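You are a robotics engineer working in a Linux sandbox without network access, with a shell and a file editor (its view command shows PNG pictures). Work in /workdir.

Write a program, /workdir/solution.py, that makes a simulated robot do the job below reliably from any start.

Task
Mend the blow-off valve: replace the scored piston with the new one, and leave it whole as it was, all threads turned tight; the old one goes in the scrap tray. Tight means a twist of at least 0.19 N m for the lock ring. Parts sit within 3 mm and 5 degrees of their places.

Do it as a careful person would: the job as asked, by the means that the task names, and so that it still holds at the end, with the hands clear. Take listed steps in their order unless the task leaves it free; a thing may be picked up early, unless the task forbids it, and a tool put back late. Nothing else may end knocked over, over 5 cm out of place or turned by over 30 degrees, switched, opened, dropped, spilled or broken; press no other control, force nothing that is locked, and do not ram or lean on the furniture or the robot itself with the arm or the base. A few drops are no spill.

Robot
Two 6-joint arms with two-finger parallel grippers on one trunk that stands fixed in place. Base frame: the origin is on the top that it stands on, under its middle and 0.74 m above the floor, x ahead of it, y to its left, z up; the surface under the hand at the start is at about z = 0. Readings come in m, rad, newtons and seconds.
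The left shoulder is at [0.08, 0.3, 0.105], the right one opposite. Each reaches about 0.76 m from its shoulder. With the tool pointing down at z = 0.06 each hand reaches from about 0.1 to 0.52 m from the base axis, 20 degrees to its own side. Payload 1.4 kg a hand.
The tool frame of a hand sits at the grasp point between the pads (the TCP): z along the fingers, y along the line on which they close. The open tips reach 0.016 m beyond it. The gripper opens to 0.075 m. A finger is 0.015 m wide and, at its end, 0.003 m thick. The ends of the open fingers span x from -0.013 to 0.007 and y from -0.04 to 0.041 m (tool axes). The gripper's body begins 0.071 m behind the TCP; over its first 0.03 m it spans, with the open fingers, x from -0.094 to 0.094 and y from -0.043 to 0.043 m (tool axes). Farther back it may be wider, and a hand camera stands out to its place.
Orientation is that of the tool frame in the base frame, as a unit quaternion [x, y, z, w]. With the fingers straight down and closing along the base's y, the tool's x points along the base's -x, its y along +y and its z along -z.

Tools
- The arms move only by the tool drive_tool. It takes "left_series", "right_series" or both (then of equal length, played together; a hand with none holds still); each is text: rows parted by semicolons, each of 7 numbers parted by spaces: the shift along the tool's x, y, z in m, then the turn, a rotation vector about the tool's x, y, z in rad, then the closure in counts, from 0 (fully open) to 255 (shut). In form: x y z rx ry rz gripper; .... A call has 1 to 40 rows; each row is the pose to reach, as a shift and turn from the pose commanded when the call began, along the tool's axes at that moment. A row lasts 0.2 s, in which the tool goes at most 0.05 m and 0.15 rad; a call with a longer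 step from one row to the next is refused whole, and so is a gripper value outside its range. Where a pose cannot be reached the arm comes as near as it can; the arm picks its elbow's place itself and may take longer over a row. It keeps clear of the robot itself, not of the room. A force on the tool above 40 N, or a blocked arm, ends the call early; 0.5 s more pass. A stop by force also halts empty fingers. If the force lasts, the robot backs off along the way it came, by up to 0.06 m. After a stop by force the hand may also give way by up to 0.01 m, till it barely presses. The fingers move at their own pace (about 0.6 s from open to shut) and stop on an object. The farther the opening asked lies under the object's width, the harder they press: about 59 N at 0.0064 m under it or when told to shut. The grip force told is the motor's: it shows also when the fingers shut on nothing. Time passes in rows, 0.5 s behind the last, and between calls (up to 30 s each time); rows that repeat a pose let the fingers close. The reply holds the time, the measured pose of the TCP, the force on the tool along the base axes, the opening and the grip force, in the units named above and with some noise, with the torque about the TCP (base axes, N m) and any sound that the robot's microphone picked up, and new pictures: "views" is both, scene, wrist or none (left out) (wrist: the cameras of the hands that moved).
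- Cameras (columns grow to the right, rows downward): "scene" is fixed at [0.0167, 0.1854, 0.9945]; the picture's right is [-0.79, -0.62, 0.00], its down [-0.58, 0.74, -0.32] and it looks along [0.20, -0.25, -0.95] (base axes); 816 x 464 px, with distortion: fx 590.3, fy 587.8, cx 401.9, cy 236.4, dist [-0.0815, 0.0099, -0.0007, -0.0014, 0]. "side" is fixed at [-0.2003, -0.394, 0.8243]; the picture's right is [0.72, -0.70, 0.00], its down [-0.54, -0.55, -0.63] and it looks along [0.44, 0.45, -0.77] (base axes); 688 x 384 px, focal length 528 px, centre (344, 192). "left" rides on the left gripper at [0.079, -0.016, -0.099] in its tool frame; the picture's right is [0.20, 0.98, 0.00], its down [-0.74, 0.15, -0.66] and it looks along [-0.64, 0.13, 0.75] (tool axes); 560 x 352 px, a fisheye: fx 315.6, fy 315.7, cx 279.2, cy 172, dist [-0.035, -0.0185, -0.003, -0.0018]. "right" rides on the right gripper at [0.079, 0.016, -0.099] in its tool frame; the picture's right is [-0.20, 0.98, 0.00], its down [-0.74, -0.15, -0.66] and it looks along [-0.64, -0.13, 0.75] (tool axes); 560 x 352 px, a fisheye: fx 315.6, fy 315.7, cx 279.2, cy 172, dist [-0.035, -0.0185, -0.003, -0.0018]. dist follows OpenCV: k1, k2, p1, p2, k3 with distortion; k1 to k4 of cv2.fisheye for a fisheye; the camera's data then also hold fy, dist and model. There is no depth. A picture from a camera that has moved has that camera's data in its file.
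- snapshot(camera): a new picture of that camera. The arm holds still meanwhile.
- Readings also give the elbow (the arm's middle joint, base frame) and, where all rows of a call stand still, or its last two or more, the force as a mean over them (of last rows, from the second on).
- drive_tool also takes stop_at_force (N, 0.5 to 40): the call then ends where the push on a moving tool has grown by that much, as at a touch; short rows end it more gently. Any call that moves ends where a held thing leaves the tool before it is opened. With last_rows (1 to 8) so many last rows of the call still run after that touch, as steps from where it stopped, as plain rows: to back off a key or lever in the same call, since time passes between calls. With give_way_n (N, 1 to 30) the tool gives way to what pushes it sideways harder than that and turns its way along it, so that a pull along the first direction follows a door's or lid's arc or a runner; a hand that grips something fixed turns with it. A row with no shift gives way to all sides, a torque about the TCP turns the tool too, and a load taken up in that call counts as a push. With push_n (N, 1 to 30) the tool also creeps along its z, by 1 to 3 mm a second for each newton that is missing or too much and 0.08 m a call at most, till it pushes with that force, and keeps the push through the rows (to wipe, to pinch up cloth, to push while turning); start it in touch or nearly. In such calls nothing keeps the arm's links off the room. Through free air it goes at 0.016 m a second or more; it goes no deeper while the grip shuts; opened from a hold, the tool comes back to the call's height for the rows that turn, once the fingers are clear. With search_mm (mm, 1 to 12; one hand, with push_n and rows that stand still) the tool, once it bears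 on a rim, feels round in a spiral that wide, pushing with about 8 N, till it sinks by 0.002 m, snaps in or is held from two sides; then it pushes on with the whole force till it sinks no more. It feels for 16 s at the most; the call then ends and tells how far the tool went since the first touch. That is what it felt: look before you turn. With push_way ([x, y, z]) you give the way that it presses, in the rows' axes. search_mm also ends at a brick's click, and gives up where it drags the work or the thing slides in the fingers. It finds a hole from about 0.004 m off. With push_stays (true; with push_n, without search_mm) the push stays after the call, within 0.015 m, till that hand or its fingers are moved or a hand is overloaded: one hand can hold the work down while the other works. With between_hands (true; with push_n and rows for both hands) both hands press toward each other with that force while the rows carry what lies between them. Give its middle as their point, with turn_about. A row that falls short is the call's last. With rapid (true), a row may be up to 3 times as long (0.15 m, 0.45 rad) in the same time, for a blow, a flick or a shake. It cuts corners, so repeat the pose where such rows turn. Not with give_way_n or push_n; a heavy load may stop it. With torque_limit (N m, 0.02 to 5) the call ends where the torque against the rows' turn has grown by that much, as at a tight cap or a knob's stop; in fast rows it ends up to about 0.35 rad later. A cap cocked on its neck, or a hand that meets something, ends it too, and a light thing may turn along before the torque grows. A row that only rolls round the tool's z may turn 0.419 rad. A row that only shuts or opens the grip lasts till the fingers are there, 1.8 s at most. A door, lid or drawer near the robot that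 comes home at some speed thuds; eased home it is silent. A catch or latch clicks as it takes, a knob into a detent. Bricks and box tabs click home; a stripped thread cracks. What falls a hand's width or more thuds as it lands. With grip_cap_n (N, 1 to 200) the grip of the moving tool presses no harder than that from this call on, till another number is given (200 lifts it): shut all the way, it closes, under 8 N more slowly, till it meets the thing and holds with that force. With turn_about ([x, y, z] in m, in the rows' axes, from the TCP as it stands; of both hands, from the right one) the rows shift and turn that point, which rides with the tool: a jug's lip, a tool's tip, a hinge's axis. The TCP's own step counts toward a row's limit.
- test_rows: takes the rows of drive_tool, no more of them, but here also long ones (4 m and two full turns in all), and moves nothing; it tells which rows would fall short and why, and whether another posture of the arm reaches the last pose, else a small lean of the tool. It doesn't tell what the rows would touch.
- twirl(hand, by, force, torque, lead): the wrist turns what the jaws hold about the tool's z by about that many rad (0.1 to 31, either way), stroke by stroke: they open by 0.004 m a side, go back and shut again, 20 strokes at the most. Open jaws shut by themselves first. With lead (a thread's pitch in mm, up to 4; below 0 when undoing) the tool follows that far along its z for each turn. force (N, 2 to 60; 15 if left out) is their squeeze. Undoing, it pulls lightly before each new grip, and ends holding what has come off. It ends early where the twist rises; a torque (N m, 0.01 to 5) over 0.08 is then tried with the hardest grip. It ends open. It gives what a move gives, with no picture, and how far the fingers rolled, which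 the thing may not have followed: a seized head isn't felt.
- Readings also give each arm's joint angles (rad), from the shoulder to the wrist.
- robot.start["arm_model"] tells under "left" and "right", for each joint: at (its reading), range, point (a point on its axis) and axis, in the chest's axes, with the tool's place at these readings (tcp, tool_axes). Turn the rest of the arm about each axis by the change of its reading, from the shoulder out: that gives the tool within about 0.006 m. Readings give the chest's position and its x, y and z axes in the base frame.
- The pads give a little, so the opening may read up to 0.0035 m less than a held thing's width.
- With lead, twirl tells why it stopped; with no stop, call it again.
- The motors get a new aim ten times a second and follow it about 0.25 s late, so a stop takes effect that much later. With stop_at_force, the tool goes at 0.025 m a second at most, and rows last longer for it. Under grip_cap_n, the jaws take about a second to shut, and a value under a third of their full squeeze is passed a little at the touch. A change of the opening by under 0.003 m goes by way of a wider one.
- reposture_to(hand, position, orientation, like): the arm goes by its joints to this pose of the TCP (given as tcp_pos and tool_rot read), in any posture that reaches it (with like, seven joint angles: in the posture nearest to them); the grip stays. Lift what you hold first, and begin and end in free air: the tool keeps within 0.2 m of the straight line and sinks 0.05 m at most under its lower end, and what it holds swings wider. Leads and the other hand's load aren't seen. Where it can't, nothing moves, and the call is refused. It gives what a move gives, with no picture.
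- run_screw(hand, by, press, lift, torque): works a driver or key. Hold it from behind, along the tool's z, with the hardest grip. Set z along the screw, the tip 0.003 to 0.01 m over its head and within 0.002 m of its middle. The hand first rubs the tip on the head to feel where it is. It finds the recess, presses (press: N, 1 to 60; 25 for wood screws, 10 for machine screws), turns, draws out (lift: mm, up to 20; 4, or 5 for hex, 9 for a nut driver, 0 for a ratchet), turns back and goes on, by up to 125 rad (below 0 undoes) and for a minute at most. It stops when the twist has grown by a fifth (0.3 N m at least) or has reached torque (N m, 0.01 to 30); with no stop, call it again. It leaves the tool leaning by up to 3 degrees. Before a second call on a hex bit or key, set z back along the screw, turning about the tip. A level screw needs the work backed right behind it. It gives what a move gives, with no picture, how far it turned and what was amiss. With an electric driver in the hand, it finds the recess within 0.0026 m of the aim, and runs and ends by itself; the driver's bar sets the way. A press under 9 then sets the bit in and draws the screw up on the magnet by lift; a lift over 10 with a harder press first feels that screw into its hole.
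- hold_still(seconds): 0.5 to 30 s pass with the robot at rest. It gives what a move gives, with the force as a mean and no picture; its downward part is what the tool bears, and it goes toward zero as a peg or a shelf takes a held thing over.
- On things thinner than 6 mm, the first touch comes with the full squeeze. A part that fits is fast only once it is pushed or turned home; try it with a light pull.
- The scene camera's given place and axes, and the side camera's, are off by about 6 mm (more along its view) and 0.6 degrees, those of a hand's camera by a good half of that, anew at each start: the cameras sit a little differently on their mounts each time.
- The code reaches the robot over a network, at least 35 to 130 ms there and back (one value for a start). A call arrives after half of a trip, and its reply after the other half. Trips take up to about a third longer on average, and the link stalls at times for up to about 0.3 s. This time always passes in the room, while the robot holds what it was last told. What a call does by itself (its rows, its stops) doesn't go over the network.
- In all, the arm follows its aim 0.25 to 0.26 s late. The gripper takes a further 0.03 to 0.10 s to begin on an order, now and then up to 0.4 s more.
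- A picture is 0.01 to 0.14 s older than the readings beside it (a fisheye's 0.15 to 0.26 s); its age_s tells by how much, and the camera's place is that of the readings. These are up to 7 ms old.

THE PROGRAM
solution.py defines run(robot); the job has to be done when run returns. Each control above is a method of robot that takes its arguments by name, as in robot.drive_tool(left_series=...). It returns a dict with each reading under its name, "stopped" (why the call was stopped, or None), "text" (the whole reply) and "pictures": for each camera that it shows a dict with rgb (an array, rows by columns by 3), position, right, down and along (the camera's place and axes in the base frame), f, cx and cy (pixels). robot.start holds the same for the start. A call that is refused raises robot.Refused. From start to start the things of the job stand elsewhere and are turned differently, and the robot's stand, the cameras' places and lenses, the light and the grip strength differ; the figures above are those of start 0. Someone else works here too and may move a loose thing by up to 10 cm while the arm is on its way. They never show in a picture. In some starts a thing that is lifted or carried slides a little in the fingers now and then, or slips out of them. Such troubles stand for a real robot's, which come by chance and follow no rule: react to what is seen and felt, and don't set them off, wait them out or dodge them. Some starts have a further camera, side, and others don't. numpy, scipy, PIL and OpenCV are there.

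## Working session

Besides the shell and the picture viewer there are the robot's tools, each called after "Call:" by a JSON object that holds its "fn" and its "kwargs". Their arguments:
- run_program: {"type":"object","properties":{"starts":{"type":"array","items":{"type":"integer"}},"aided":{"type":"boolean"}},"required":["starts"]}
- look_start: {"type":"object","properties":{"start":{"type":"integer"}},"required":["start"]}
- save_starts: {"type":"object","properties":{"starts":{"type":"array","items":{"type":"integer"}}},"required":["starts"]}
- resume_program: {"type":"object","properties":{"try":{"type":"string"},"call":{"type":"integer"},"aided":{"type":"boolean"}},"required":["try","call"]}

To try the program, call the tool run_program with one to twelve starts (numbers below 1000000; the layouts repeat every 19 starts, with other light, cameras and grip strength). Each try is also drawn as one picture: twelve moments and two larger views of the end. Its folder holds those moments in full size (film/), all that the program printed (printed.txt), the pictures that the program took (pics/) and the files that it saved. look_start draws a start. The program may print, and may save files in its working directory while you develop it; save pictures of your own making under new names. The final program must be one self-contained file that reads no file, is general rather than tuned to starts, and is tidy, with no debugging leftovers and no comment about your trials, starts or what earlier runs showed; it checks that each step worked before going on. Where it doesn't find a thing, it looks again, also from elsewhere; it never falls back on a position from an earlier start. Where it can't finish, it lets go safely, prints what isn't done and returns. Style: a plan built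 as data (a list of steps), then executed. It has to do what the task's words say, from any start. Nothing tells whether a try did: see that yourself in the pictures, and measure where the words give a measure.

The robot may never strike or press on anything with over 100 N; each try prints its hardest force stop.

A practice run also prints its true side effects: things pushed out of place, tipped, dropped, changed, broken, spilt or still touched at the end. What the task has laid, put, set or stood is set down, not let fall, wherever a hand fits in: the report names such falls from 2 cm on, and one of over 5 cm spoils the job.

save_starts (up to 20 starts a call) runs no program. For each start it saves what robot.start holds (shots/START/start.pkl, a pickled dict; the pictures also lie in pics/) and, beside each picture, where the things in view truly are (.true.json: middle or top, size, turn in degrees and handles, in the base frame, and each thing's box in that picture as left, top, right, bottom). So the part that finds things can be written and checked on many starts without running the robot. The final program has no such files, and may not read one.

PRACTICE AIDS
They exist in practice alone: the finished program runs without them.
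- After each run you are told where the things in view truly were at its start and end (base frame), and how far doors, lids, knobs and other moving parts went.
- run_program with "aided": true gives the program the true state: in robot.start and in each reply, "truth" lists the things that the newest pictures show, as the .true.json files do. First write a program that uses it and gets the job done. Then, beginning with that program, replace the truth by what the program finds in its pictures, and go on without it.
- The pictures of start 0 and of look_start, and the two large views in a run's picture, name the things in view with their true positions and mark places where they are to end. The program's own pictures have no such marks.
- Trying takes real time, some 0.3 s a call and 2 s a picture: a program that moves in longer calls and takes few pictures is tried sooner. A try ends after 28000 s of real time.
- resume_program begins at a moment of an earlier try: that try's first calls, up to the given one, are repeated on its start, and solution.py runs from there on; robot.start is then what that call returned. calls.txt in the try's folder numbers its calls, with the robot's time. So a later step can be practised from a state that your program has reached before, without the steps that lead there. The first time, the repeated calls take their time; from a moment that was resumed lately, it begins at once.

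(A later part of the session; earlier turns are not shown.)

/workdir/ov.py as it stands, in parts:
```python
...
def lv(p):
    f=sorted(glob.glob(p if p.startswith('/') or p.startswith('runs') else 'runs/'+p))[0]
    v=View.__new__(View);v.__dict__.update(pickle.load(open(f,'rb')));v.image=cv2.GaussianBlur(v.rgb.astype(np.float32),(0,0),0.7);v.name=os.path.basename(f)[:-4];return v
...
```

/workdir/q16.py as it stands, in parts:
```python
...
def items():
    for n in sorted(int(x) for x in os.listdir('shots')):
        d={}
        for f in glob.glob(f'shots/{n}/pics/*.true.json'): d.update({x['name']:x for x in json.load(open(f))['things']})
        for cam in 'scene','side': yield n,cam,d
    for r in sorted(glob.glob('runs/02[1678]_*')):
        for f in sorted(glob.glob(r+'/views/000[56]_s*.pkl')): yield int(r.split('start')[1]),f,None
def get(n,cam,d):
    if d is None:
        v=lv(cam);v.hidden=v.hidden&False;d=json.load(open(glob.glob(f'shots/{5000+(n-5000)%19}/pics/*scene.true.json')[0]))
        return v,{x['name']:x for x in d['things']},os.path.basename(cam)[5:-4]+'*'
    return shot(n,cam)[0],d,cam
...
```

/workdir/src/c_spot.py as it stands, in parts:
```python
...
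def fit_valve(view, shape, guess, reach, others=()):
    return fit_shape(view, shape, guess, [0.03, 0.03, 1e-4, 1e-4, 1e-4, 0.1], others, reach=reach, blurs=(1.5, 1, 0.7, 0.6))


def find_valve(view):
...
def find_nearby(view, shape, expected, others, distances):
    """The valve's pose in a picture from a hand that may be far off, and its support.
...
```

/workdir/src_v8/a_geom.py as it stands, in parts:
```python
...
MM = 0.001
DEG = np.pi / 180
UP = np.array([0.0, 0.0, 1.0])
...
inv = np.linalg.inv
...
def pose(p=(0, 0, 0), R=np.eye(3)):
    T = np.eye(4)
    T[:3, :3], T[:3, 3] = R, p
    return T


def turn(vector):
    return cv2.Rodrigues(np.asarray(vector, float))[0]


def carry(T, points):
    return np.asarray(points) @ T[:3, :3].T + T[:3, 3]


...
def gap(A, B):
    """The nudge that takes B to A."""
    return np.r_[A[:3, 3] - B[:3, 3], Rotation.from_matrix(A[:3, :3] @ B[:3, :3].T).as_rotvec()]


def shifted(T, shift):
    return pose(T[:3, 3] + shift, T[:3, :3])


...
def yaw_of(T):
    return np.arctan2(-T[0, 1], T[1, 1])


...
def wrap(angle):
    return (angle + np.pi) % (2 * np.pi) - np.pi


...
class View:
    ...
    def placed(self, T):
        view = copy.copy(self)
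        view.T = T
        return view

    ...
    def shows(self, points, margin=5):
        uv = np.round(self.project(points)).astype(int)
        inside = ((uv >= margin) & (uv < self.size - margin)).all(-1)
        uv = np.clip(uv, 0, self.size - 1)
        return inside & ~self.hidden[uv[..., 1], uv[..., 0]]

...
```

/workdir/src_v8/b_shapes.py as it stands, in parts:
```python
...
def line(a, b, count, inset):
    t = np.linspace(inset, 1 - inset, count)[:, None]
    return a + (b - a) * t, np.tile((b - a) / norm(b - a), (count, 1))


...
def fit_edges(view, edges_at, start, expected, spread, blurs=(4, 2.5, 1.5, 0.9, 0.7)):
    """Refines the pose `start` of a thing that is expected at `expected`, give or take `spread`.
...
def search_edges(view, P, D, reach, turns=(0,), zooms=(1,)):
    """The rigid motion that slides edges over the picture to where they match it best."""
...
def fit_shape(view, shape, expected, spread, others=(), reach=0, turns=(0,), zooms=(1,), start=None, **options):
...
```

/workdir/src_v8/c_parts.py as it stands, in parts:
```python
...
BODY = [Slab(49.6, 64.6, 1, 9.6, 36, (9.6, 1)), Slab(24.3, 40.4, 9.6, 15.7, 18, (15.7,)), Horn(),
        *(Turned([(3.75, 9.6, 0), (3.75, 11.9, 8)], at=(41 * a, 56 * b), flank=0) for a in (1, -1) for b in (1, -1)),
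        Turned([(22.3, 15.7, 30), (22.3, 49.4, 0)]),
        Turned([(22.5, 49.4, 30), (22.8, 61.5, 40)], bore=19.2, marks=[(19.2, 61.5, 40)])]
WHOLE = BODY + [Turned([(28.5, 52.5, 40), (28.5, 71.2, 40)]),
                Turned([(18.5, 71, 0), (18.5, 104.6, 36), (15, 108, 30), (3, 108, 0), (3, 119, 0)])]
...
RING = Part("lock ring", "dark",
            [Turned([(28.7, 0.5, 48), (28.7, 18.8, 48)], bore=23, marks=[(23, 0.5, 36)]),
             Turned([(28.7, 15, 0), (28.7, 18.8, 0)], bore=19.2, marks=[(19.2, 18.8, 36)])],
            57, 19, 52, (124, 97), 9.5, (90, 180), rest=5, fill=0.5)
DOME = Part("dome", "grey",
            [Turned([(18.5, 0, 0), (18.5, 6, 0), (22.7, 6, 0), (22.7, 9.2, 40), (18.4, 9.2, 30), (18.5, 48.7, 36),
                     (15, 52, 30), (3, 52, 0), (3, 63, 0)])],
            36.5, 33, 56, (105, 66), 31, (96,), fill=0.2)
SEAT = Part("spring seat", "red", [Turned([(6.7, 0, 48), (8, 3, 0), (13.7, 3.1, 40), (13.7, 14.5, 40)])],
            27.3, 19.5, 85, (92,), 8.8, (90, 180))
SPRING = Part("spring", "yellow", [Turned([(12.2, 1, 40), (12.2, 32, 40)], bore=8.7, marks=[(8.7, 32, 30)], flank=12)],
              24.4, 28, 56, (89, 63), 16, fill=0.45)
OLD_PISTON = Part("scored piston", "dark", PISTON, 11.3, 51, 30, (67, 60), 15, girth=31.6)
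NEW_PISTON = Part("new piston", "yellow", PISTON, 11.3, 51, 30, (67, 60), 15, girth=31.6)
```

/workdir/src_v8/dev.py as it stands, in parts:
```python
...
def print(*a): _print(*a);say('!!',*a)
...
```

```bash
cd /workdir && cat > q22.py <<'E'
from q16 import *
BASES=[np.array([.06,.3,0]),np.array([.06,-.3,0])]
def foot_edges(hx=36,hy=100,z=2,near=40):
    E=[]
    for base in BASES:
        pts=[base+np.array([x,-np.sign(base[1])*y,z])*MM for x,y in ((hx,near),(hx,hy),(-hx,hy),(-hx,near))]
        E+=[line(a,b,14,0.1) for a,b in zip(pts,pts[1:])]
    return np.vstack([e[0] for e in E]),np.vstack([e[1] for e in E])
def squared(view,**k):
    P,D=foot_edges(**k);keep=view.shows(P);P,D=P[keep],D[keep]
    if len(P)<30: return view,0,0
    eye=pose(view.eye)
    start=search_edges(view,P,D,34,turns=np.linspace(-.03,.03,7),zooms=(.98,.99,1,1.01,1.02))
    T,support,_=fit_edges(view,lambda T:(carry(T,P-view.eye),D@T[:3,:3].T),start@eye,eye,[0.008]*3+[0.012]*3,blurs=(2.5,1.5,1,.7))
    return view.placed(eye@inv(T)@view.T),support,len(P)
def one(a):
    cv2.setNumThreads(1);v,d,cam=get(*a)
    if v is None or 'lock ring' not in d: return None
    t=d['lock ring'];V=pose([*t['centre'][:2],0],turn(wrap(2*t['yaw']*DEG+np.pi)/2*UP))
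    V=find_valve(v)
    if V is None: return None
    w,s,n=squared(v)
    V2=w.T@inv(v.T)@V; V2=fit_valve(w,WHOLE,pose([*V2[:2,3],0],turn(yaw_of(V)*UP)),16)[0]
    return a[0],cam,(V[:2,3]-t['centre'][:2])*1e3,(V2[:2,3]-t['centre'][:2])*1e3,s,n,wrap(2*(yaw_of(V)-t['yaw']*DEG)+np.pi)/2/DEG,wrap(2*(yaw_of(V2)-t['yaw']*DEG)+np.pi)/2/DEG
if __name__=='__main__':
    I=[(int(r.split('start')[1]),f,None) for r in sorted(glob.glob('runs/02[1678]_*')+glob.glob('runs/032_*')) for f in sorted(glob.glob(r+'/views/000[56]_s*.pkl')) if '0005' in f or 'side' in f]
    with Pool(2) as p: R=[r for r in p.map(one,I,4) if r]
    for r in R: print(r[0],r[1],r[2].round(),r[3].round(),'%.2f %d yaw %.1f %.1f'%r[4:])
    pickle.dump(R,open('q22.pkl','wb'))
E
time python3 q22.py
```

```text
57 scene* [-4.  2.] [-0. -0.] 0.83 84 yaw 0.0 -0.0
58 scene* [-3.  7.] [-0.  1.] 0.82 84 yaw 0.0 -0.0
59 scene* [-7. 16.] [-0.  0.] 0.84 84 yaw 0.9 -0.1
60 scene* [ 8. -2.] [-0. -0.] 0.84 84 yaw 0.3 -0.3
61 scene* [-4. -1.] [0. 0.] 0.82 84 yaw 0.3 -0.1
62 scene* [-7. -3.] [-0. -1.] 0.84 84 yaw -0.2 -0.2
63 scene* [-5. -3.] [ 0. -0.] 0.83 84 yaw -0.2 0.0
64 scene* [-9.  9.] [-0. -0.] 0.84 84 yaw -0.0 -0.1
65 scene* [11. -6.] [-1. -0.] 0.84 84 yaw 0.7 0.0
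66 scene* [8. 0.] [-1.  0.] 0.85 84 yaw 0.4 0.1
67 scene* [-6.  1.] [ 0. -0.] 0.83 84 yaw -0.2 -0.1
68 scene* [-1.  8.] [-0.  0.] 0.85 84 yaw 0.1 0.2
1005 scene* [-11.  13.] [0. 0.] 0.82 84 yaw 0.7 0.0
2001 scene* [-9.  2.] [-0.  0.] 0.82 84 yaw -0.0 -0.1
2004 scene* [2. 1.] [-0.  0.] 0.83 84 yaw -0.8 -0.2
2002 scene* [-2.  7.] [ 2. -2.] 0.85 42 yaw 0.0 0.1
2003 scene* [9. 5.] [0. 0.] 0.83 84 yaw -0.2 -0.2
2005 scene* [11. 13.] [-0. -0.] 0.85 84 yaw -0.2 -0.1
2006 scene* [ 5. 10.] [ 1. -0.] 0.85 84 yaw 0.4 0.1
2007 scene* [-2.  0.] [-0. -0.] 0.82 84 yaw -0.2 -0.0
2008 scene* [-10.   8.] [0. 0.] 0.84 84 yaw -0.5 -0.1
2009 scene* [14. -1.] [ 0. -0.] 0.83 84 yaw 0.3 -0.1
2010 scene* [-17.  -8.] [ 1. -0.] 0.71 84 yaw -0.4 0.2
2011 scene* [-9. -1.] [-0. -0.] 0.85 84 yaw -0.5 0.3
2012 scene* [  5. -11.] [ 2. -2.] 0.86 42 yaw 0.1 0.1
2013 scene* [11. -7.] [-0.  1.] 0.81 84 yaw 0.3 0.0
2014 scene* [2. 5.] [-0.  0.] 0.82 84 yaw 0.9 -0.1
2015 scene* [18. 36.] [ 0. -0.] 0.85 84 yaw 0.0 0.0
2015 side* [0. 8.] [-1.  0.] 0.77 84 yaw -0.5 -0.1
2016 scene* [-6.  3.] [ 0. -0.] 0.83 84 yaw 0.5 0.1
2017 scene* [ 5. -7.] [ 0. -0.] 0.82 84 yaw -0.2 -0.2
2018 scene* [2. 4.] [0. 0.] 0.82 84 yaw 1.0 0.3
2019 scene* [-6. -6.] [-0. -0.] 0.83 84 yaw -0.1 0.1
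2020 scene* [3. 8.] [-0.  1.] 0.82 84 yaw 0.2 0.0
2021 scene* [  8. -18.] [ 2. -2.] 0.85 42 yaw 0.1 -0.0
2022 scene* [-6.  5.] [-0.  0.] 0.83 84 yaw -0.8 -0.1
2011 scene* [-9. -1.] [-0. -0.] 0.85 84 yaw -0.6 0.3
2012 scene* [  5. -11.] [ 2. -2.] 0.86 42 yaw 0.1 0.1
2014 scene* [2. 5.] [-0.  0.] 0.82 84 yaw 0.9 -0.1
2015 scene* [18. 36.] [ 0. -0.] 0.85 84 yaw 0.0 0.0
2020 scene* [3. 8.] [-0.  1.] 0.82 84 yaw 0.2 0.0
2021 scene* [  8. -18.] [ 2. -2.] 0.85 42 yaw 0.1 -0.0
2023 scene* [4. 4.] [ 1. -0.] 0.84 70 yaw 0.5 -0.0
2024 scene* [5. 9.] [ 0. -0.] 0.83 84 yaw -0.1 -0.1
2025 scene* [ 4. -2.] [ 0. -0.] 0.85 84 yaw 0.0 0.1
2026 scene* [-4.  2.] [ 0. -0.] 0.83 84 yaw 0.6 0.1
real	0m18.681s
user	0m31.887s
sys	0m3.240s
```

```bash
cd /workdir && grep -n -E "^(==|!!|--|DROP)|found|truth spring seat|hold " runs/032_start2025/out.txt | awk '/== 3 lay/,0' | cut -c1-170 | head -150
```

```text
451:== 3 lay_aside spring seat real 656 cpu 37
452:-- take_off spring seat left
459:-- grip spring seat
461:      truth spring seat [314  79  93] y-91 t1
463:      hold [-1.3 -0.  20. ] lean -0.6
466:      truth spring seat [315  80 108] y-91 t1
468:      hold [-1.3 -0.  20. ] lean -0.9
472:-- set_down
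475:DROP spring seat from [-61.1  69.9 155.4]
478:!! lay_aside (spring seat): the fingers have shut on nothing
479:-- recover spring seat
480:-- free_hand
482:-- locate spring seat
483:-- park
500:      found spring seat (array([252.2, 194.5,  -0.1]), 'tilt 0 way -99')
501:      truth spring seat [248 197   8] y89 t180
502:-- park
506:-- pick_up spring seat left
507:-- park
516:      found spring seat (array([252.7, 195.4,  -0.3]), 'tilt 180 way 57')
517:      truth spring seat [248 197   8] y89 t180
518:      found spring seat (array([252.7, 195.4,  -0.3]), 'tilt 180 way 57')
519:      truth spring seat [248 197   8] y89 t180
522:-- pick_up spring seat right
523:-- park
536:      found spring seat (array([252.7, 194.9,  -1. ]), 'tilt 0 way -156')
537:      truth spring seat [248 197   8] y89 t180
538:      found spring seat (array([252.7, 194.9,  -1. ]), 'tilt 0 way -156')
539:      truth spring seat [248 197   8] y89 t180
541:-- pick_up spring seat left
542:-- park
555:      found spring seat (array([252.5, 195.3,  -0.7]), 'tilt 179 way -6')
556:      truth spring seat [248 197   8] y89 t180
557:      found spring seat (array([252.5, 195.3,  -0.7]), 'tilt 179 way -6')
558:      truth spring seat [248 197   8] y89 t180
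561:-- pick_up spring seat right
562:-- park
576:      found spring seat (array([252.1, 195.2,  -0.8]), 'tilt 0 way -120')
577:      truth spring seat [248 197   8] y89 t180
578:      found spring seat (array([252.1, 195.2,  -0.8]), 'tilt 0 way -120')
579:      truth spring seat [248 197   8] y89 t180
581:-- pick_up spring seat left
582:-- park
595:      found spring seat (array([252.7, 195.8,  -1.2]), 'tilt 179 way -8')
596:      truth spring seat [248 197   8] y89 t180
597:      found spring seat (array([252.7, 195.8,  -1.2]), 'tilt 179 way -8')
598:      truth spring seat [248 197   8] y89 t180
601:-- pick_up spring seat right
602:-- park
616:      found spring seat (array([251.4, 195.4,  -0.9]), 'tilt 0 way -101')
617:      truth spring seat [248 197   8] y89 t180
618:      found spring seat (array([251.4, 195.4,  -0.9]), 'tilt 0 way -101')
619:      truth spring seat [248 197   8] y89 t180
621:-- pick_up spring seat left
622:-- park
635:      found spring seat (array([252.5, 195.7,  -0.7]), 'tilt 180 way -20')
636:      truth spring seat [248 197   8] y89 t180
637:      found spring seat (array([252.5, 195.7,  -0.7]), 'tilt 180 way -20')
638:      truth spring seat [248 197   8] y89 t180
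641:-- pick_up spring seat right
642:-- park
655:      found spring seat (array([253.1, 194.5,  -0.5]), 'tilt 0 way -131')
656:      truth spring seat [248 197   8] y89 t180
657:      found spring seat (array([253.1, 194.5,  -0.5]), 'tilt 0 way -131')
658:      truth spring seat [248 197   8] y89 t180
659:!! lay_aside (spring seat): the spring seat will not stand where it can be picked up
660:-- recover spring seat
661:-- free_hand
662:-- locate spring seat
663:-- park
679:      found spring seat (array([252.1, 194.5,  -0.1]), 'tilt 0 way -100')
680:      truth spring seat [248 197   8] y89 t180
681:-- park
685:-- pick_up spring seat left
686:-- park
698:      found spring seat (array([252.3, 195. ,  -0.5]), 'tilt 180 way -7')
699:      truth spring seat [248 197   8] y89 t180
700:      found spring seat (array([252.3, 195. ,  -0.5]), 'tilt 180 way -7')
701:      truth spring seat [248 197   8] y89 t180
704:-- pick_up spring seat right
705:-- park
720:      found spring seat (array([252.3, 195.3,  -1. ]), 'tilt 0 way -107')
721:      truth spring seat [248 197   8] y89 t180
722:      found spring seat (array([252.3, 195.3,  -1. ]), 'tilt 0 way -107')
723:      truth spring seat [248 197   8] y89 t180
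725:-- pick_up spring seat left
726:-- park
738:      found spring seat (array([252.3, 195.9,  -0.7]), 'tilt 179 way -2')
739:      truth spring seat [248 197   8] y89 t180
740:      found spring seat (array([252.3, 195.9,  -0.7]), 'tilt 179 way -2')
741:      truth spring seat [248 197   8] y89 t180
744:-- pick_up spring seat right
745:-- park
759:      found spring seat (array([252.4, 195.1,  -0.9]), 'tilt 0 way -151')
760:      truth spring seat [248 197   8] y89 t180
761:      found spring seat (array([252.4, 195.1,  -0.9]), 'tilt 0 way -151')
762:      truth spring seat [248 197   8] y89 t180
764:-- pick_up spring seat left
765:-- park
776:      found spring seat (array([252.8, 195.4,  -0.5]), 'tilt 180 way -19')
777:      truth spring seat [248 197   8] y89 t180
778:      found spring seat (array([252.8, 195.4,  -0.5]), 'tilt 180 way -19')
779:      truth spring seat [248 197   8] y89 t180
782:-- pick_up spring seat right
783:-- park
798:      found spring seat (array([252.8, 194.8,  -0.7]), 'tilt 0 way -105')
799:      truth spring seat [248 197   8] y89 t180
800:      found spring seat (array([252.8, 194.8,  -0.7]), 'tilt 0 way -105')
801:      truth spring seat [248 197   8] y89 t180
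803:-- pick_up spring seat left
804:-- park
816:      found spring seat (array([252.5, 195.4,  -0.6]), 'tilt 179 way -5')
817:      truth spring seat [248 197   8] y89 t180
818:      found spring seat (array([252.5, 195.4,  -0.6]), 'tilt 179 way -5')
819:      truth spring seat [248 197   8] y89 t180
822:-- pick_up spring seat right
823:-- park
838:      found spring seat (array([253. , 195. ,  -0.8]), 'tilt 0 way -115')
839:      truth spring seat [248 197   8] y89 t180
840:      found spring seat (array([253. , 195. ,  -0.8]), 'tilt 0 way -115')
841:      truth spring seat [248 197   8] y89 t180
842:!! lay_aside (spring seat): the spring seat will not stand where it can be picked up
843:-- recover spring seat
844:-- free_hand
845:-- locate spring seat
846:-- park
863:      found spring seat (array([252.1, 194.6,  -0.1]), 'tilt 0 way -102')
864:      truth spring seat [248 197   8] y89 t180
865:-- park
869:-- pick_up spring seat left
870:-- park
880:      found spring seat (array([252.8, 195.5,  -0.8]), 'tilt 179 way 4')
881:      truth spring seat [248 197   8] y89 t180
882:      found spring seat (array([252.8, 195.5,  -0.8]), 'tilt 179 way 4')
883:      truth spring seat [248 197   8] y89 t180
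886:-- pick_up spring seat right
887:-- park
900:      found spring seat (array([253. , 196.7,   0.3]), 'tilt 180 way 55')
901:      truth spring seat [248 197   8] y89 t180
902:      found spring seat (array([253. , 196.7,   0.3]), 'tilt 180 way 55')
903:      truth spring seat [248 197   8] y89 t180
909:      found spring seat (array([252.8, 198.2,   2.2]), 'tilt 180 way 153')
910:      truth spring seat [248 197   8] y89 t180
915:      found spring seat (array([253.1, 197.8,   2.4]), 'tilt 180 way 1')
916:      truth spring seat [248 197   8] y89 t180
917:-- grip spring seat
919:      truth spring seat [247 197   8] y89 t180
921:      hold [0.5 0.  7.8] lean -135.7
1144:!! FAILED lay_aside spring seat there is no room for the spring seat
```

```bash
cd /workdir && cat > q23.py <<'E'
from ov import *
B={p.name:p for p in (RING,DOME,SEAT,SPRING,OLD_PISTON,NEW_PISTON)}
for n in 17,19,22,26,30,39,42,44:
    v=lv('032_start2015/views/%04d_*'%n);others=[(B[k].shape,shifted(v.V,B[k].home*UP)) for k in v.stack]+[(B[k].shape,T) for k,T in v.loose.items()]
    T,s,_=fit_shape(v,BODY,v.V,[0.003]*3+[0.01]*3,others,reach=10)
    T2,s2=find_nearby(v,WHOLE,v.V,others,())
    T3,s3,_=fit_shape(v,BODY,T2,[0.003]*3+[0.01]*3,others)
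    K=np.array([1e3,1e3,1e3,57.3,57.3,57.3])
    print(n,'%.2f'%s,gap(T,v.V)*K,'%.2f'%s2,gap(T2,v.V)*K,'%.2f'%s3,gap(T3,v.V)*K)
E
python3 q23.py; cat runs/02[178]_*/out.txt runs/032*/out.txt | grep "fit valve" | awk '{print $3}' | sort -n | awk '{a[NR]=$1} END{print NR; for(i=1;i<=19;i++) printf "%s ", a[int(NR*i/20)]}'
```

```text
17 0.56 [  3.5  -12.45   7.88  -0.15  -0.39  -0.9 ] 0.77 [  3.21 -18.38   2.69   0.61  -2.28  -0.05] 0.76 [  3.17 -17.72   3.87   0.75  -1.57  -0.23]
19 0.65 [-13.19  -6.53  -4.45   1.01  -0.62   0.69] 0.78 [-12.72  -7.07  -5.57   0.26  -1.82   0.74] 0.66 [-13.02  -6.7   -4.63   0.69  -1.9    0.87]
22 0.61 [-5.49  9.09  2.29  0.65  0.27  1.04] 0.48 [-5.7   9.33  3.77  1.06  1.64  1.23] 0.62 [-5.72  9.31  3.47  0.52  2.06  1.27]
26 0.63 [-4.86  3.75 -1.17 -0.37  0.59 -0.28] 0.60 [-9.86  2.62 -5.97 -2.47  1.69 -2.22] 0.69 [-10.     2.72  -6.    -2.59   0.85  -1.93]
30 0.66 [-1.07 -0.54 -1.   -0.31  0.4   0.3 ] 0.69 [-6.09 -1.53 -4.74 -1.9   1.05 -1.4 ] 0.79 [-6.19 -1.59 -5.02 -2.1   0.72 -1.24]
39 0.65 [ 2.96 -7.15 -2.45  0.67 -1.11 -1.14] 0.72 [ 3.66 -7.83 -3.89 -0.1  -3.09 -1.1 ] 0.66 [ 3.55 -7.82 -3.58 -0.2  -3.33 -1.16]
42 0.76 [-0.21  3.56  0.54 -1.13 -0.02 -0.46] 0.75 [-0.32  3.78  0.28 -1.59 -2.21  0.03] 0.72 [-0.27  3.61  0.03 -1.78 -1.36 -0.12]
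44 0.71 [-3.89  4.53  0.87 -0.23 -0.61  0.42] 0.64 [-3.73  4.7   0.99  0.36 -1.66  0.54] 0.71 [-3.78  4.64  0.9   0.23 -1.5   0.52]
2609
0.68 0.72 0.74 0.75 0.75 0.76 0.77 0.77 0.78 0.78 0.79 0.79 0.79 0.80 0.80 0.80 0.81 0.81 0.82 
```

```bash
cd /workdir && sed -n 506,580p runs/032_start2025/out.txt | cut -c1-170; sed -n 886,1144p runs/032_start2025/out.txt | cut -c1-170 | awk 'NR<60 || NR%8==0'; ls runs/032_start2025/views | awk -F_ '$1>280' | head -40 | tr '\n' ' '
```

```text
-- pick_up spring seat left
-- park
      stance l [252.2 194.5  -0.1] r 219 score 0.94 roll 0.6 lean 0.00
#203 26 t445 l [-81.4 115.9 109.9] tilt [0.  0.2] roll 37 F [-4.4, 1.6, -3.2] Tz 0.06 w 35.0 0.1
#204 1 t446 l [-81.6 115.4 109.9] tilt [0.  0.1] roll 37 F [-0.8, -0.9, 1.2] Tz 0.0 w 49.0 0.1
      fit spring seat 0.84 [-0.   0.8 -1.8  0.2 -0.2  0. ] at [252.1 195.3  -2. ]
      fit spring seat 0.84 [-0.   0.8 -1.8  0.2 -0.2  0. ] at [252.1 195.3  -1.9]
      colour spring seat 0.94 0.00
         try 0.84 merit 30 tilt 0 way -137
         try 0.79 merit 43 tilt 180 way 57
      found spring seat (array([252.7, 195.4,  -0.3]), 'tilt 180 way 57')
      truth spring seat [248 197   8] y89 t180
      found spring seat (array([252.7, 195.4,  -0.3]), 'tilt 180 way 57')
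      truth spring seat [248 197   8] y89 t180
      stance l [252.7 195.4  -0.3] r 219 score 0.84 roll -0.6 lean 0.78
      stance r [252.7 195.4  -0.3] r 532 score 0.90 roll 0.0 lean 0.78
-- pick_up spring seat right
-- park
#211 26 t454 l [-172.9  444.5  155.2] tilt [ 0.1 -0.3] roll -0 F [0.5, 0.0, 0.6] Tz 0.0 w 49.0 0.0
      stance r [252.7 195.4  -0.3] r 532 score 0.90 roll 0.0 lean 0.78
#212 40 t463 r [ 13.8 -98.  156. ] tilt [6.7 7. ] roll 0 F [-1.5, -2.1, -0.3] Tz -0.03 w 75.0 0.0
#213 15 t467 r [-105.4   17.   110.9] tilt [2.1 5.6] roll 0 F [-1.4, -1.7, -0.6] Tz 0.01 w 75.0 0.0
#214 1 t468 r [-105.5   16.6  109.6] tilt [2.1 5.3] roll 0 F [-1.5, -2.3, -1.8] Tz -0.02 w 51.1 0.0
      fit spring seat 0.69 [0.7 0.8 0.9 0.4 0.  0.1] at [253.4 196.2  15.1]
      fit spring seat 0.69 [0.7 0.8 0.9 0.4 0.  0.1] at [253.4 196.2  15. ]
      colour spring seat 0.87 0.00
         try 0.86 merit 31 tilt 0 way -156
         try 0.70 merit 20 tilt 91 way -117
         try 0.59 merit 11 tilt 90 way -95
         try 0.69 merit 30 tilt 180 way 94
      found spring seat (array([252.7, 194.9,  -1. ]), 'tilt 0 way -156')
      truth spring seat [248 197   8] y89 t180
      found spring seat (array([252.7, 194.9,  -1. ]), 'tilt 0 way -156')
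      truth spring seat [248 197   8] y89 t180
      stance l [252.7 194.9  -1. ] r 219 score 0.94 roll 0.6 lean 0.00
-- pick_up spring seat left
-- park
#216 40 t478 r [ -46.4 -555.6  153.7] tilt [-0.  0.] roll -0 F [-0.1, 1.1, -1.7] Tz 0.0 w 49.0 0.0
#217 15 t482 r [-171.9 -601.7  153.5] tilt [ 0.1 -0.1] roll -0 F [0.3, 0.1, 1.1] Tz -0.03 w 49.0 0.1
      stance l [252.7 194.9  -1. ] r 219 score 0.94 roll 0.6 lean 0.00
#218 26 t488 l [-82.  116.  108.5] tilt [-0.1  0.2] roll 37 F [-0.9, 0.6, -0.7] Tz 0.04 w 49.0 0.1
#219 1 t489 l [-81.9 116.  108.5] tilt [-0.1  0.2] roll 37 F [-0.8, 0.3, 0.4] Tz 0.0 w 49.0 0.0
      fit spring seat 0.84 [-0.5  0.2 -1.2  0.2 -0.4  0. ] at [252.1 195.1  -2.2]
      fit spring seat 0.85 [-0.5  0.2 -1.2  0.2 -0.4  0. ] at [252.1 195.1  -2.2]
      colour spring seat 0.94 0.00
         try 0.85 merit 31 tilt 0 way -152
         try 0.56 merit 8 tilt 89 way -172
         try 0.56 merit 8 tilt 90 way -153
         try 0.78 merit 41 tilt 179 way -6
      found spring seat (array([252.5, 195.3,  -0.7]), 'tilt 179 way -6')
      truth spring seat [248 197   8] y89 t180
      found spring seat (array([252.5, 195.3,  -0.7]), 'tilt 179 way -6')
      truth spring seat [248 197   8] y89 t180
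      stance l [252.5 195.3  -0.7] r 219 score 0.84 roll -0.6 lean 0.78
      stance r [252.5 195.3  -0.7] r 531 score 0.90 roll 0.0 lean 0.78
-- pick_up spring seat right
-- park
#226 26 t496 l [-172.   445.9  156.1] tilt [ 0.3 -0.1] roll -0 F [-0.1, 0.5, -0.4] Tz -0.04 w 49.0 0.0
      stance r [252.5 195.3  -0.7] r 531 score 0.90 roll 0.0 lean 0.78
#227 40 t506 r [ 14.1 -97.9 156.6] tilt [6.8 6.9] roll 0 F [-7.8, -7.8, -5.2] Tz 0.1 w 49.0 0.1
#228 15 t509 r [-106.5   15.   108.1] tilt [2.  4.8] roll 0 F [-2.5, -8.0, -3.9] Tz 0.04 w 49.0 0.0
#229 1 t510 r [-106.2   15.   108.3] tilt [2. 5.] roll 0 F [-0.9, -1.1, -0.8] Tz 0.02 w 49.0 0.0
      fit spring seat 0.69 [ 0.1  1.2  1.5  0.3 -0.3  0. ] at [252.6 196.5  15.3]
      fit spring seat 0.70 [ 0.1  1.3  1.5  0.3 -0.3  0. ] at [252.6 196.6  15.2]
      colour spring seat 0.84 0.00
         try 0.86 merit 31 tilt 0 way -120
         try 0.56 merit 9 tilt 90 way -160
         try 0.69 merit 19 tilt 90 way -115
         try 0.59 merit 11 tilt 90 way -85
         try 0.70 merit 31 tilt 180 way 52
      found spring seat (array([252.1, 195.2,  -0.8]), 'tilt 0 way -120')
      truth spring seat [248 197   8] y89 t180
      found spring seat (array([252.1, 195.2,  -0.8]), 'tilt 0 way -120')
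      truth spring seat [248 197   8] y89 t180
      stance l [252.1 195.2  -0.8] r 219 score 0.94 roll 0.3 lean 0.00
-- pick_up spring seat right
-- park
#335 26 t793 l [-172.2  446.3  155.1] tilt [-0.1  0.3] roll 0 F [1.1, 1.7, 1.5] Tz 0.03 w 49.0 0.1
      stance r [252.8 195.5  -0.8] r 532 score 0.90 roll 0.0 lean 0.78
#336 40 t802 r [  21.  -107.4  156.8] tilt [7.2 6.6] roll 0 F [1.1, 0.5, 1.5] Tz -0.04 w 49.0 0.1
#337 16 t806 r [-104.4   16.   108.3] tilt [2.3 4.9] roll 0 F [-3.5, -5.6, -2.0] Tz -0.06 w 49.0 0.1
#338 1 t806 r [-105.    16.4  108.2] tilt [2.3 4.9] roll 0 F [-0.2, 0.7, -0.9] Tz -0.02 w 49.0 0.0
      fit spring seat 0.74 [ 0.2  1.2  1.1  0.4 -0.3  0.1] at [253.  196.6  14.9]
      fit spring seat 0.74 [ 0.2  1.2  1.1  0.3 -0.3  0.1] at [253.  196.7  14.8]
      colour spring seat 0.84 0.00
         try 0.86 merit 31 tilt 0 way -112
         try 0.69 merit 19 tilt 91 way -116
         try 0.60 merit 11 tilt 90 way -96
         try 0.73 merit 35 tilt 180 way 55
      found spring seat (array([253. , 196.7,   0.3]), 'tilt 180 way 55')
      truth spring seat [248 197   8] y89 t180
      found spring seat (array([253. , 196.7,   0.3]), 'tilt 180 way 55')
      truth spring seat [248 197   8] y89 t180
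#340 2 t809 r [-105.7   16.8  108.7] tilt [2.3 4.9] roll 0 F [-0.8, -2.9, -1.9] Tz -0.06 w 49.0 0.1
#341 16 t812 r [-69.6 112.5  39.8] tilt [14.4 37.6] roll -0 F [-0.8, -2.8, -1.2] Tz 0.06 w 49.0 0.1
      fit spring seat 0.85 [-0.3  1.5  1.9  0.   0.1  0. ] at [252.8 198.2  16.7]
      fit spring seat 0.84 [-0.3  1.5  1.9  0.   0.1  0. ] at [252.8 198.2  16.7]
      colour spring seat 0.77 0.00
      found spring seat (array([252.8, 198.2,   2.2]), 'tilt 180 way 153')
      truth spring seat [248 197   8] y89 t180
#343 7 t815 r [-68.2 115.9  23. ] tilt [14.7 37.6] roll -0 F [-1.1, -0.6, 0.4] Tz 0.01 w 49.0 0.0
      fit spring seat 0.83 [ 0.3 -0.4  0.2  0.  -0.1  0. ] at [253.  197.8  16.9]
      fit spring seat 0.83 [ 0.3 -0.4  0.2  0.  -0.1  0. ] at [253.  197.8  16.9]
      colour spring seat 0.69 0.00
      found spring seat (array([253.1, 197.8,   2.4]), 'tilt 180 way 1')
      truth spring seat [248 197   8] y89 t180
-- grip spring seat
#345 1 {'grip_cap_n': 35} t817 r [-67.9 115.4  22.7] tilt [14.6 37.6] roll -0 F [-2.6, -6.6, -0.3] Tz -0.06 w 26.7 31.7
      truth spring seat [247 197   8] y89 t180
      fit spring seat 0.79 [-0.1  0.   0.3 -0.1 -0.4  0. ] at [0.5 0.  7.8]
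      hold [0.5 0.  7.8] lean -135.7
#347 4 t818 r [-68.4 113.8  42.8] tilt [14.5 37.2] roll -0 F [-2.7, -6.7, -2.3] Tz -0.01 w 26.7 31.8 part [-66.6 118.5  36.8]
      stance l [230.   5.   0.] r 340 score 0.46 roll 0.6 lean 0.00
      stance l [110.  35.   0.] r 270 score 0.11 roll 0.9 lean 0.00
      stance l [110. -40.   0.] r 344 score 0.59 roll 0.0 lean 0.00
      stance l [110.  65.   0.] r 240 score 0.56 roll 0.6 lean 0.00
      stance l [230. -10.   0.] r 354 score 0.67 roll 0.3 lean 0.00
      stance l [110.  50.   0.] r 255 score -0.03 roll 0.6 lean 0.00
      stance l [95. 35.  0.] r 267 score 0.08 roll 0.9 lean 0.00
      stance l [110. -55.   0.] r 359 score 1.00 roll 0.0 lean 0.00
      stance r [110. -55.   0.] r 250 score 0.58 roll -0.6 lean 0.00
      stance l [110. -70.   0.] r 373 score 1.00 roll 0.0 lean 0.00
      stance r [110. -70.   0.] r 235 score 0.73 roll -0.6 lean 0.00
      stance l [95. 50.  0.] r 252 score 0.39 roll 0.9 lean 0.00
      stance l [230.  20.   0.] r 328 score 0.37 roll 0.6 lean 0.00
      stance l [110. -25.   0.] r 329 score 0.32 roll -0.3 lean 0.00
      stance l [95. 65.  0.] r 238 score 0.56 roll 0.9 lean 0.00
      stance l [ 95. -40.   0.] r 342 score 0.24 roll 0.0 lean 0.00
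      stance l [95. 20.  0.] r 282 score -0.22 roll 0.3 lean 0.00
      stance l [110.  20.   0.] r 284 score -0.22 roll 0.0 lean 0.00
      stance l [110. -85.   0.] r 388 score 1.00 roll 0.0 lean 0.00
      stance r [110. -85.   0.] r 221 score 0.97 roll -0.3 lean 0.00
      stance r [110. -85.   0.] r 221 score -1.00 roll 0.3 lean -0.72
      stance l [ 95. -25.   0.] r 327 score 0.33 roll 1.8 lean 0.00
      stance l [95.  5.  0.] r 297 score -0.22 roll 0.3 lean 0.00
      stance l [125.  50.   0.] r 258 score -0.11 roll 0.6 lean 0.00
      stance l [215.  50.   0.] r 294 score -0.19 roll 0.6 lean 0.00
      stance l [185.  95.   0.] r 240 score 0.64 roll 0.9 lean 0.00
      stance r [110. -40.   0.] r 265 score -0.09 roll -0.6 lean 0.00
      stance l [95. 35.  0.] r 267 score 0.08 roll 0.9 lean 0.00
      stance l [230.  20.   0.] r 328 score 0.37 roll 0.6 lean 0.00
      stance l [110. -85.   0.] r 388 score 1.00 roll 0.0 lean 0.00
      stance l [95.  5.  0.] r 297 score -0.22 roll 0.3 lean 0.00
      stance r [125. -70.   0.] r 239 score -0.65 roll 0.6 lean -0.72
      stance r [ 95. -70.   0.] r 233 score 0.64 roll -0.9 lean 0.00
      stance l [ 95. -85.   0.] r 387 score 0.97 roll -0.3 lean 0.00
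      stance r [185.  95.   0.] r 414 score -0.45 roll 1.5 lean -0.72
      stance l [110.  35.   0.] r 270 score 0.11 roll 0.9 lean 0.00
      stance l [230. -10.   0.] r 354 score 0.67 roll 0.3 lean 0.00
      stance l [110. -70.   0.] r 373 score 1.00 roll 0.0 lean 0.00
      stance r [230.  20.   0.] r 362 score -1.02 roll 1.5 lean -0.72
      stance r [ 95. -40.   0.] r 262 score -1.60 roll -0.6 lean -0.72
      stance l [110. -10.   0.] r 314 score -0.17 roll -0.3 lean 0.00
      stance r [125.  65.   0.] r 371 score 0.70 roll 0.3 lean 0.00
      stance l [230.  35.   0.] r 315 score 0.11 roll 0.3 lean 0.00
      stance r [ 95. -70.   0.] r 233 score 0.64 roll -0.9 lean 0.00
      stance l [215.  50.   0.] r 294 score -0.19 roll 0.6 lean 0.00
      stance r [95. 80.  0.] r 382 score 0.56 roll -1.8 lean 0.00
      stance l [140.  80.   0.] r 234 score 0.45 roll 0.0 lean 0.00
0282_l_.pkl 0292_r_.pkl 0297_l_.pkl 0307_r_.pkl 0312_l_.pkl 0322_r_.pkl 0325_scene.pkl 0326_scene.pkl 0329_l_.pkl 0339_r_.pkl 0342_r_.pkl 0344_r_.pkl 0346_r_springseat.pkl 
```

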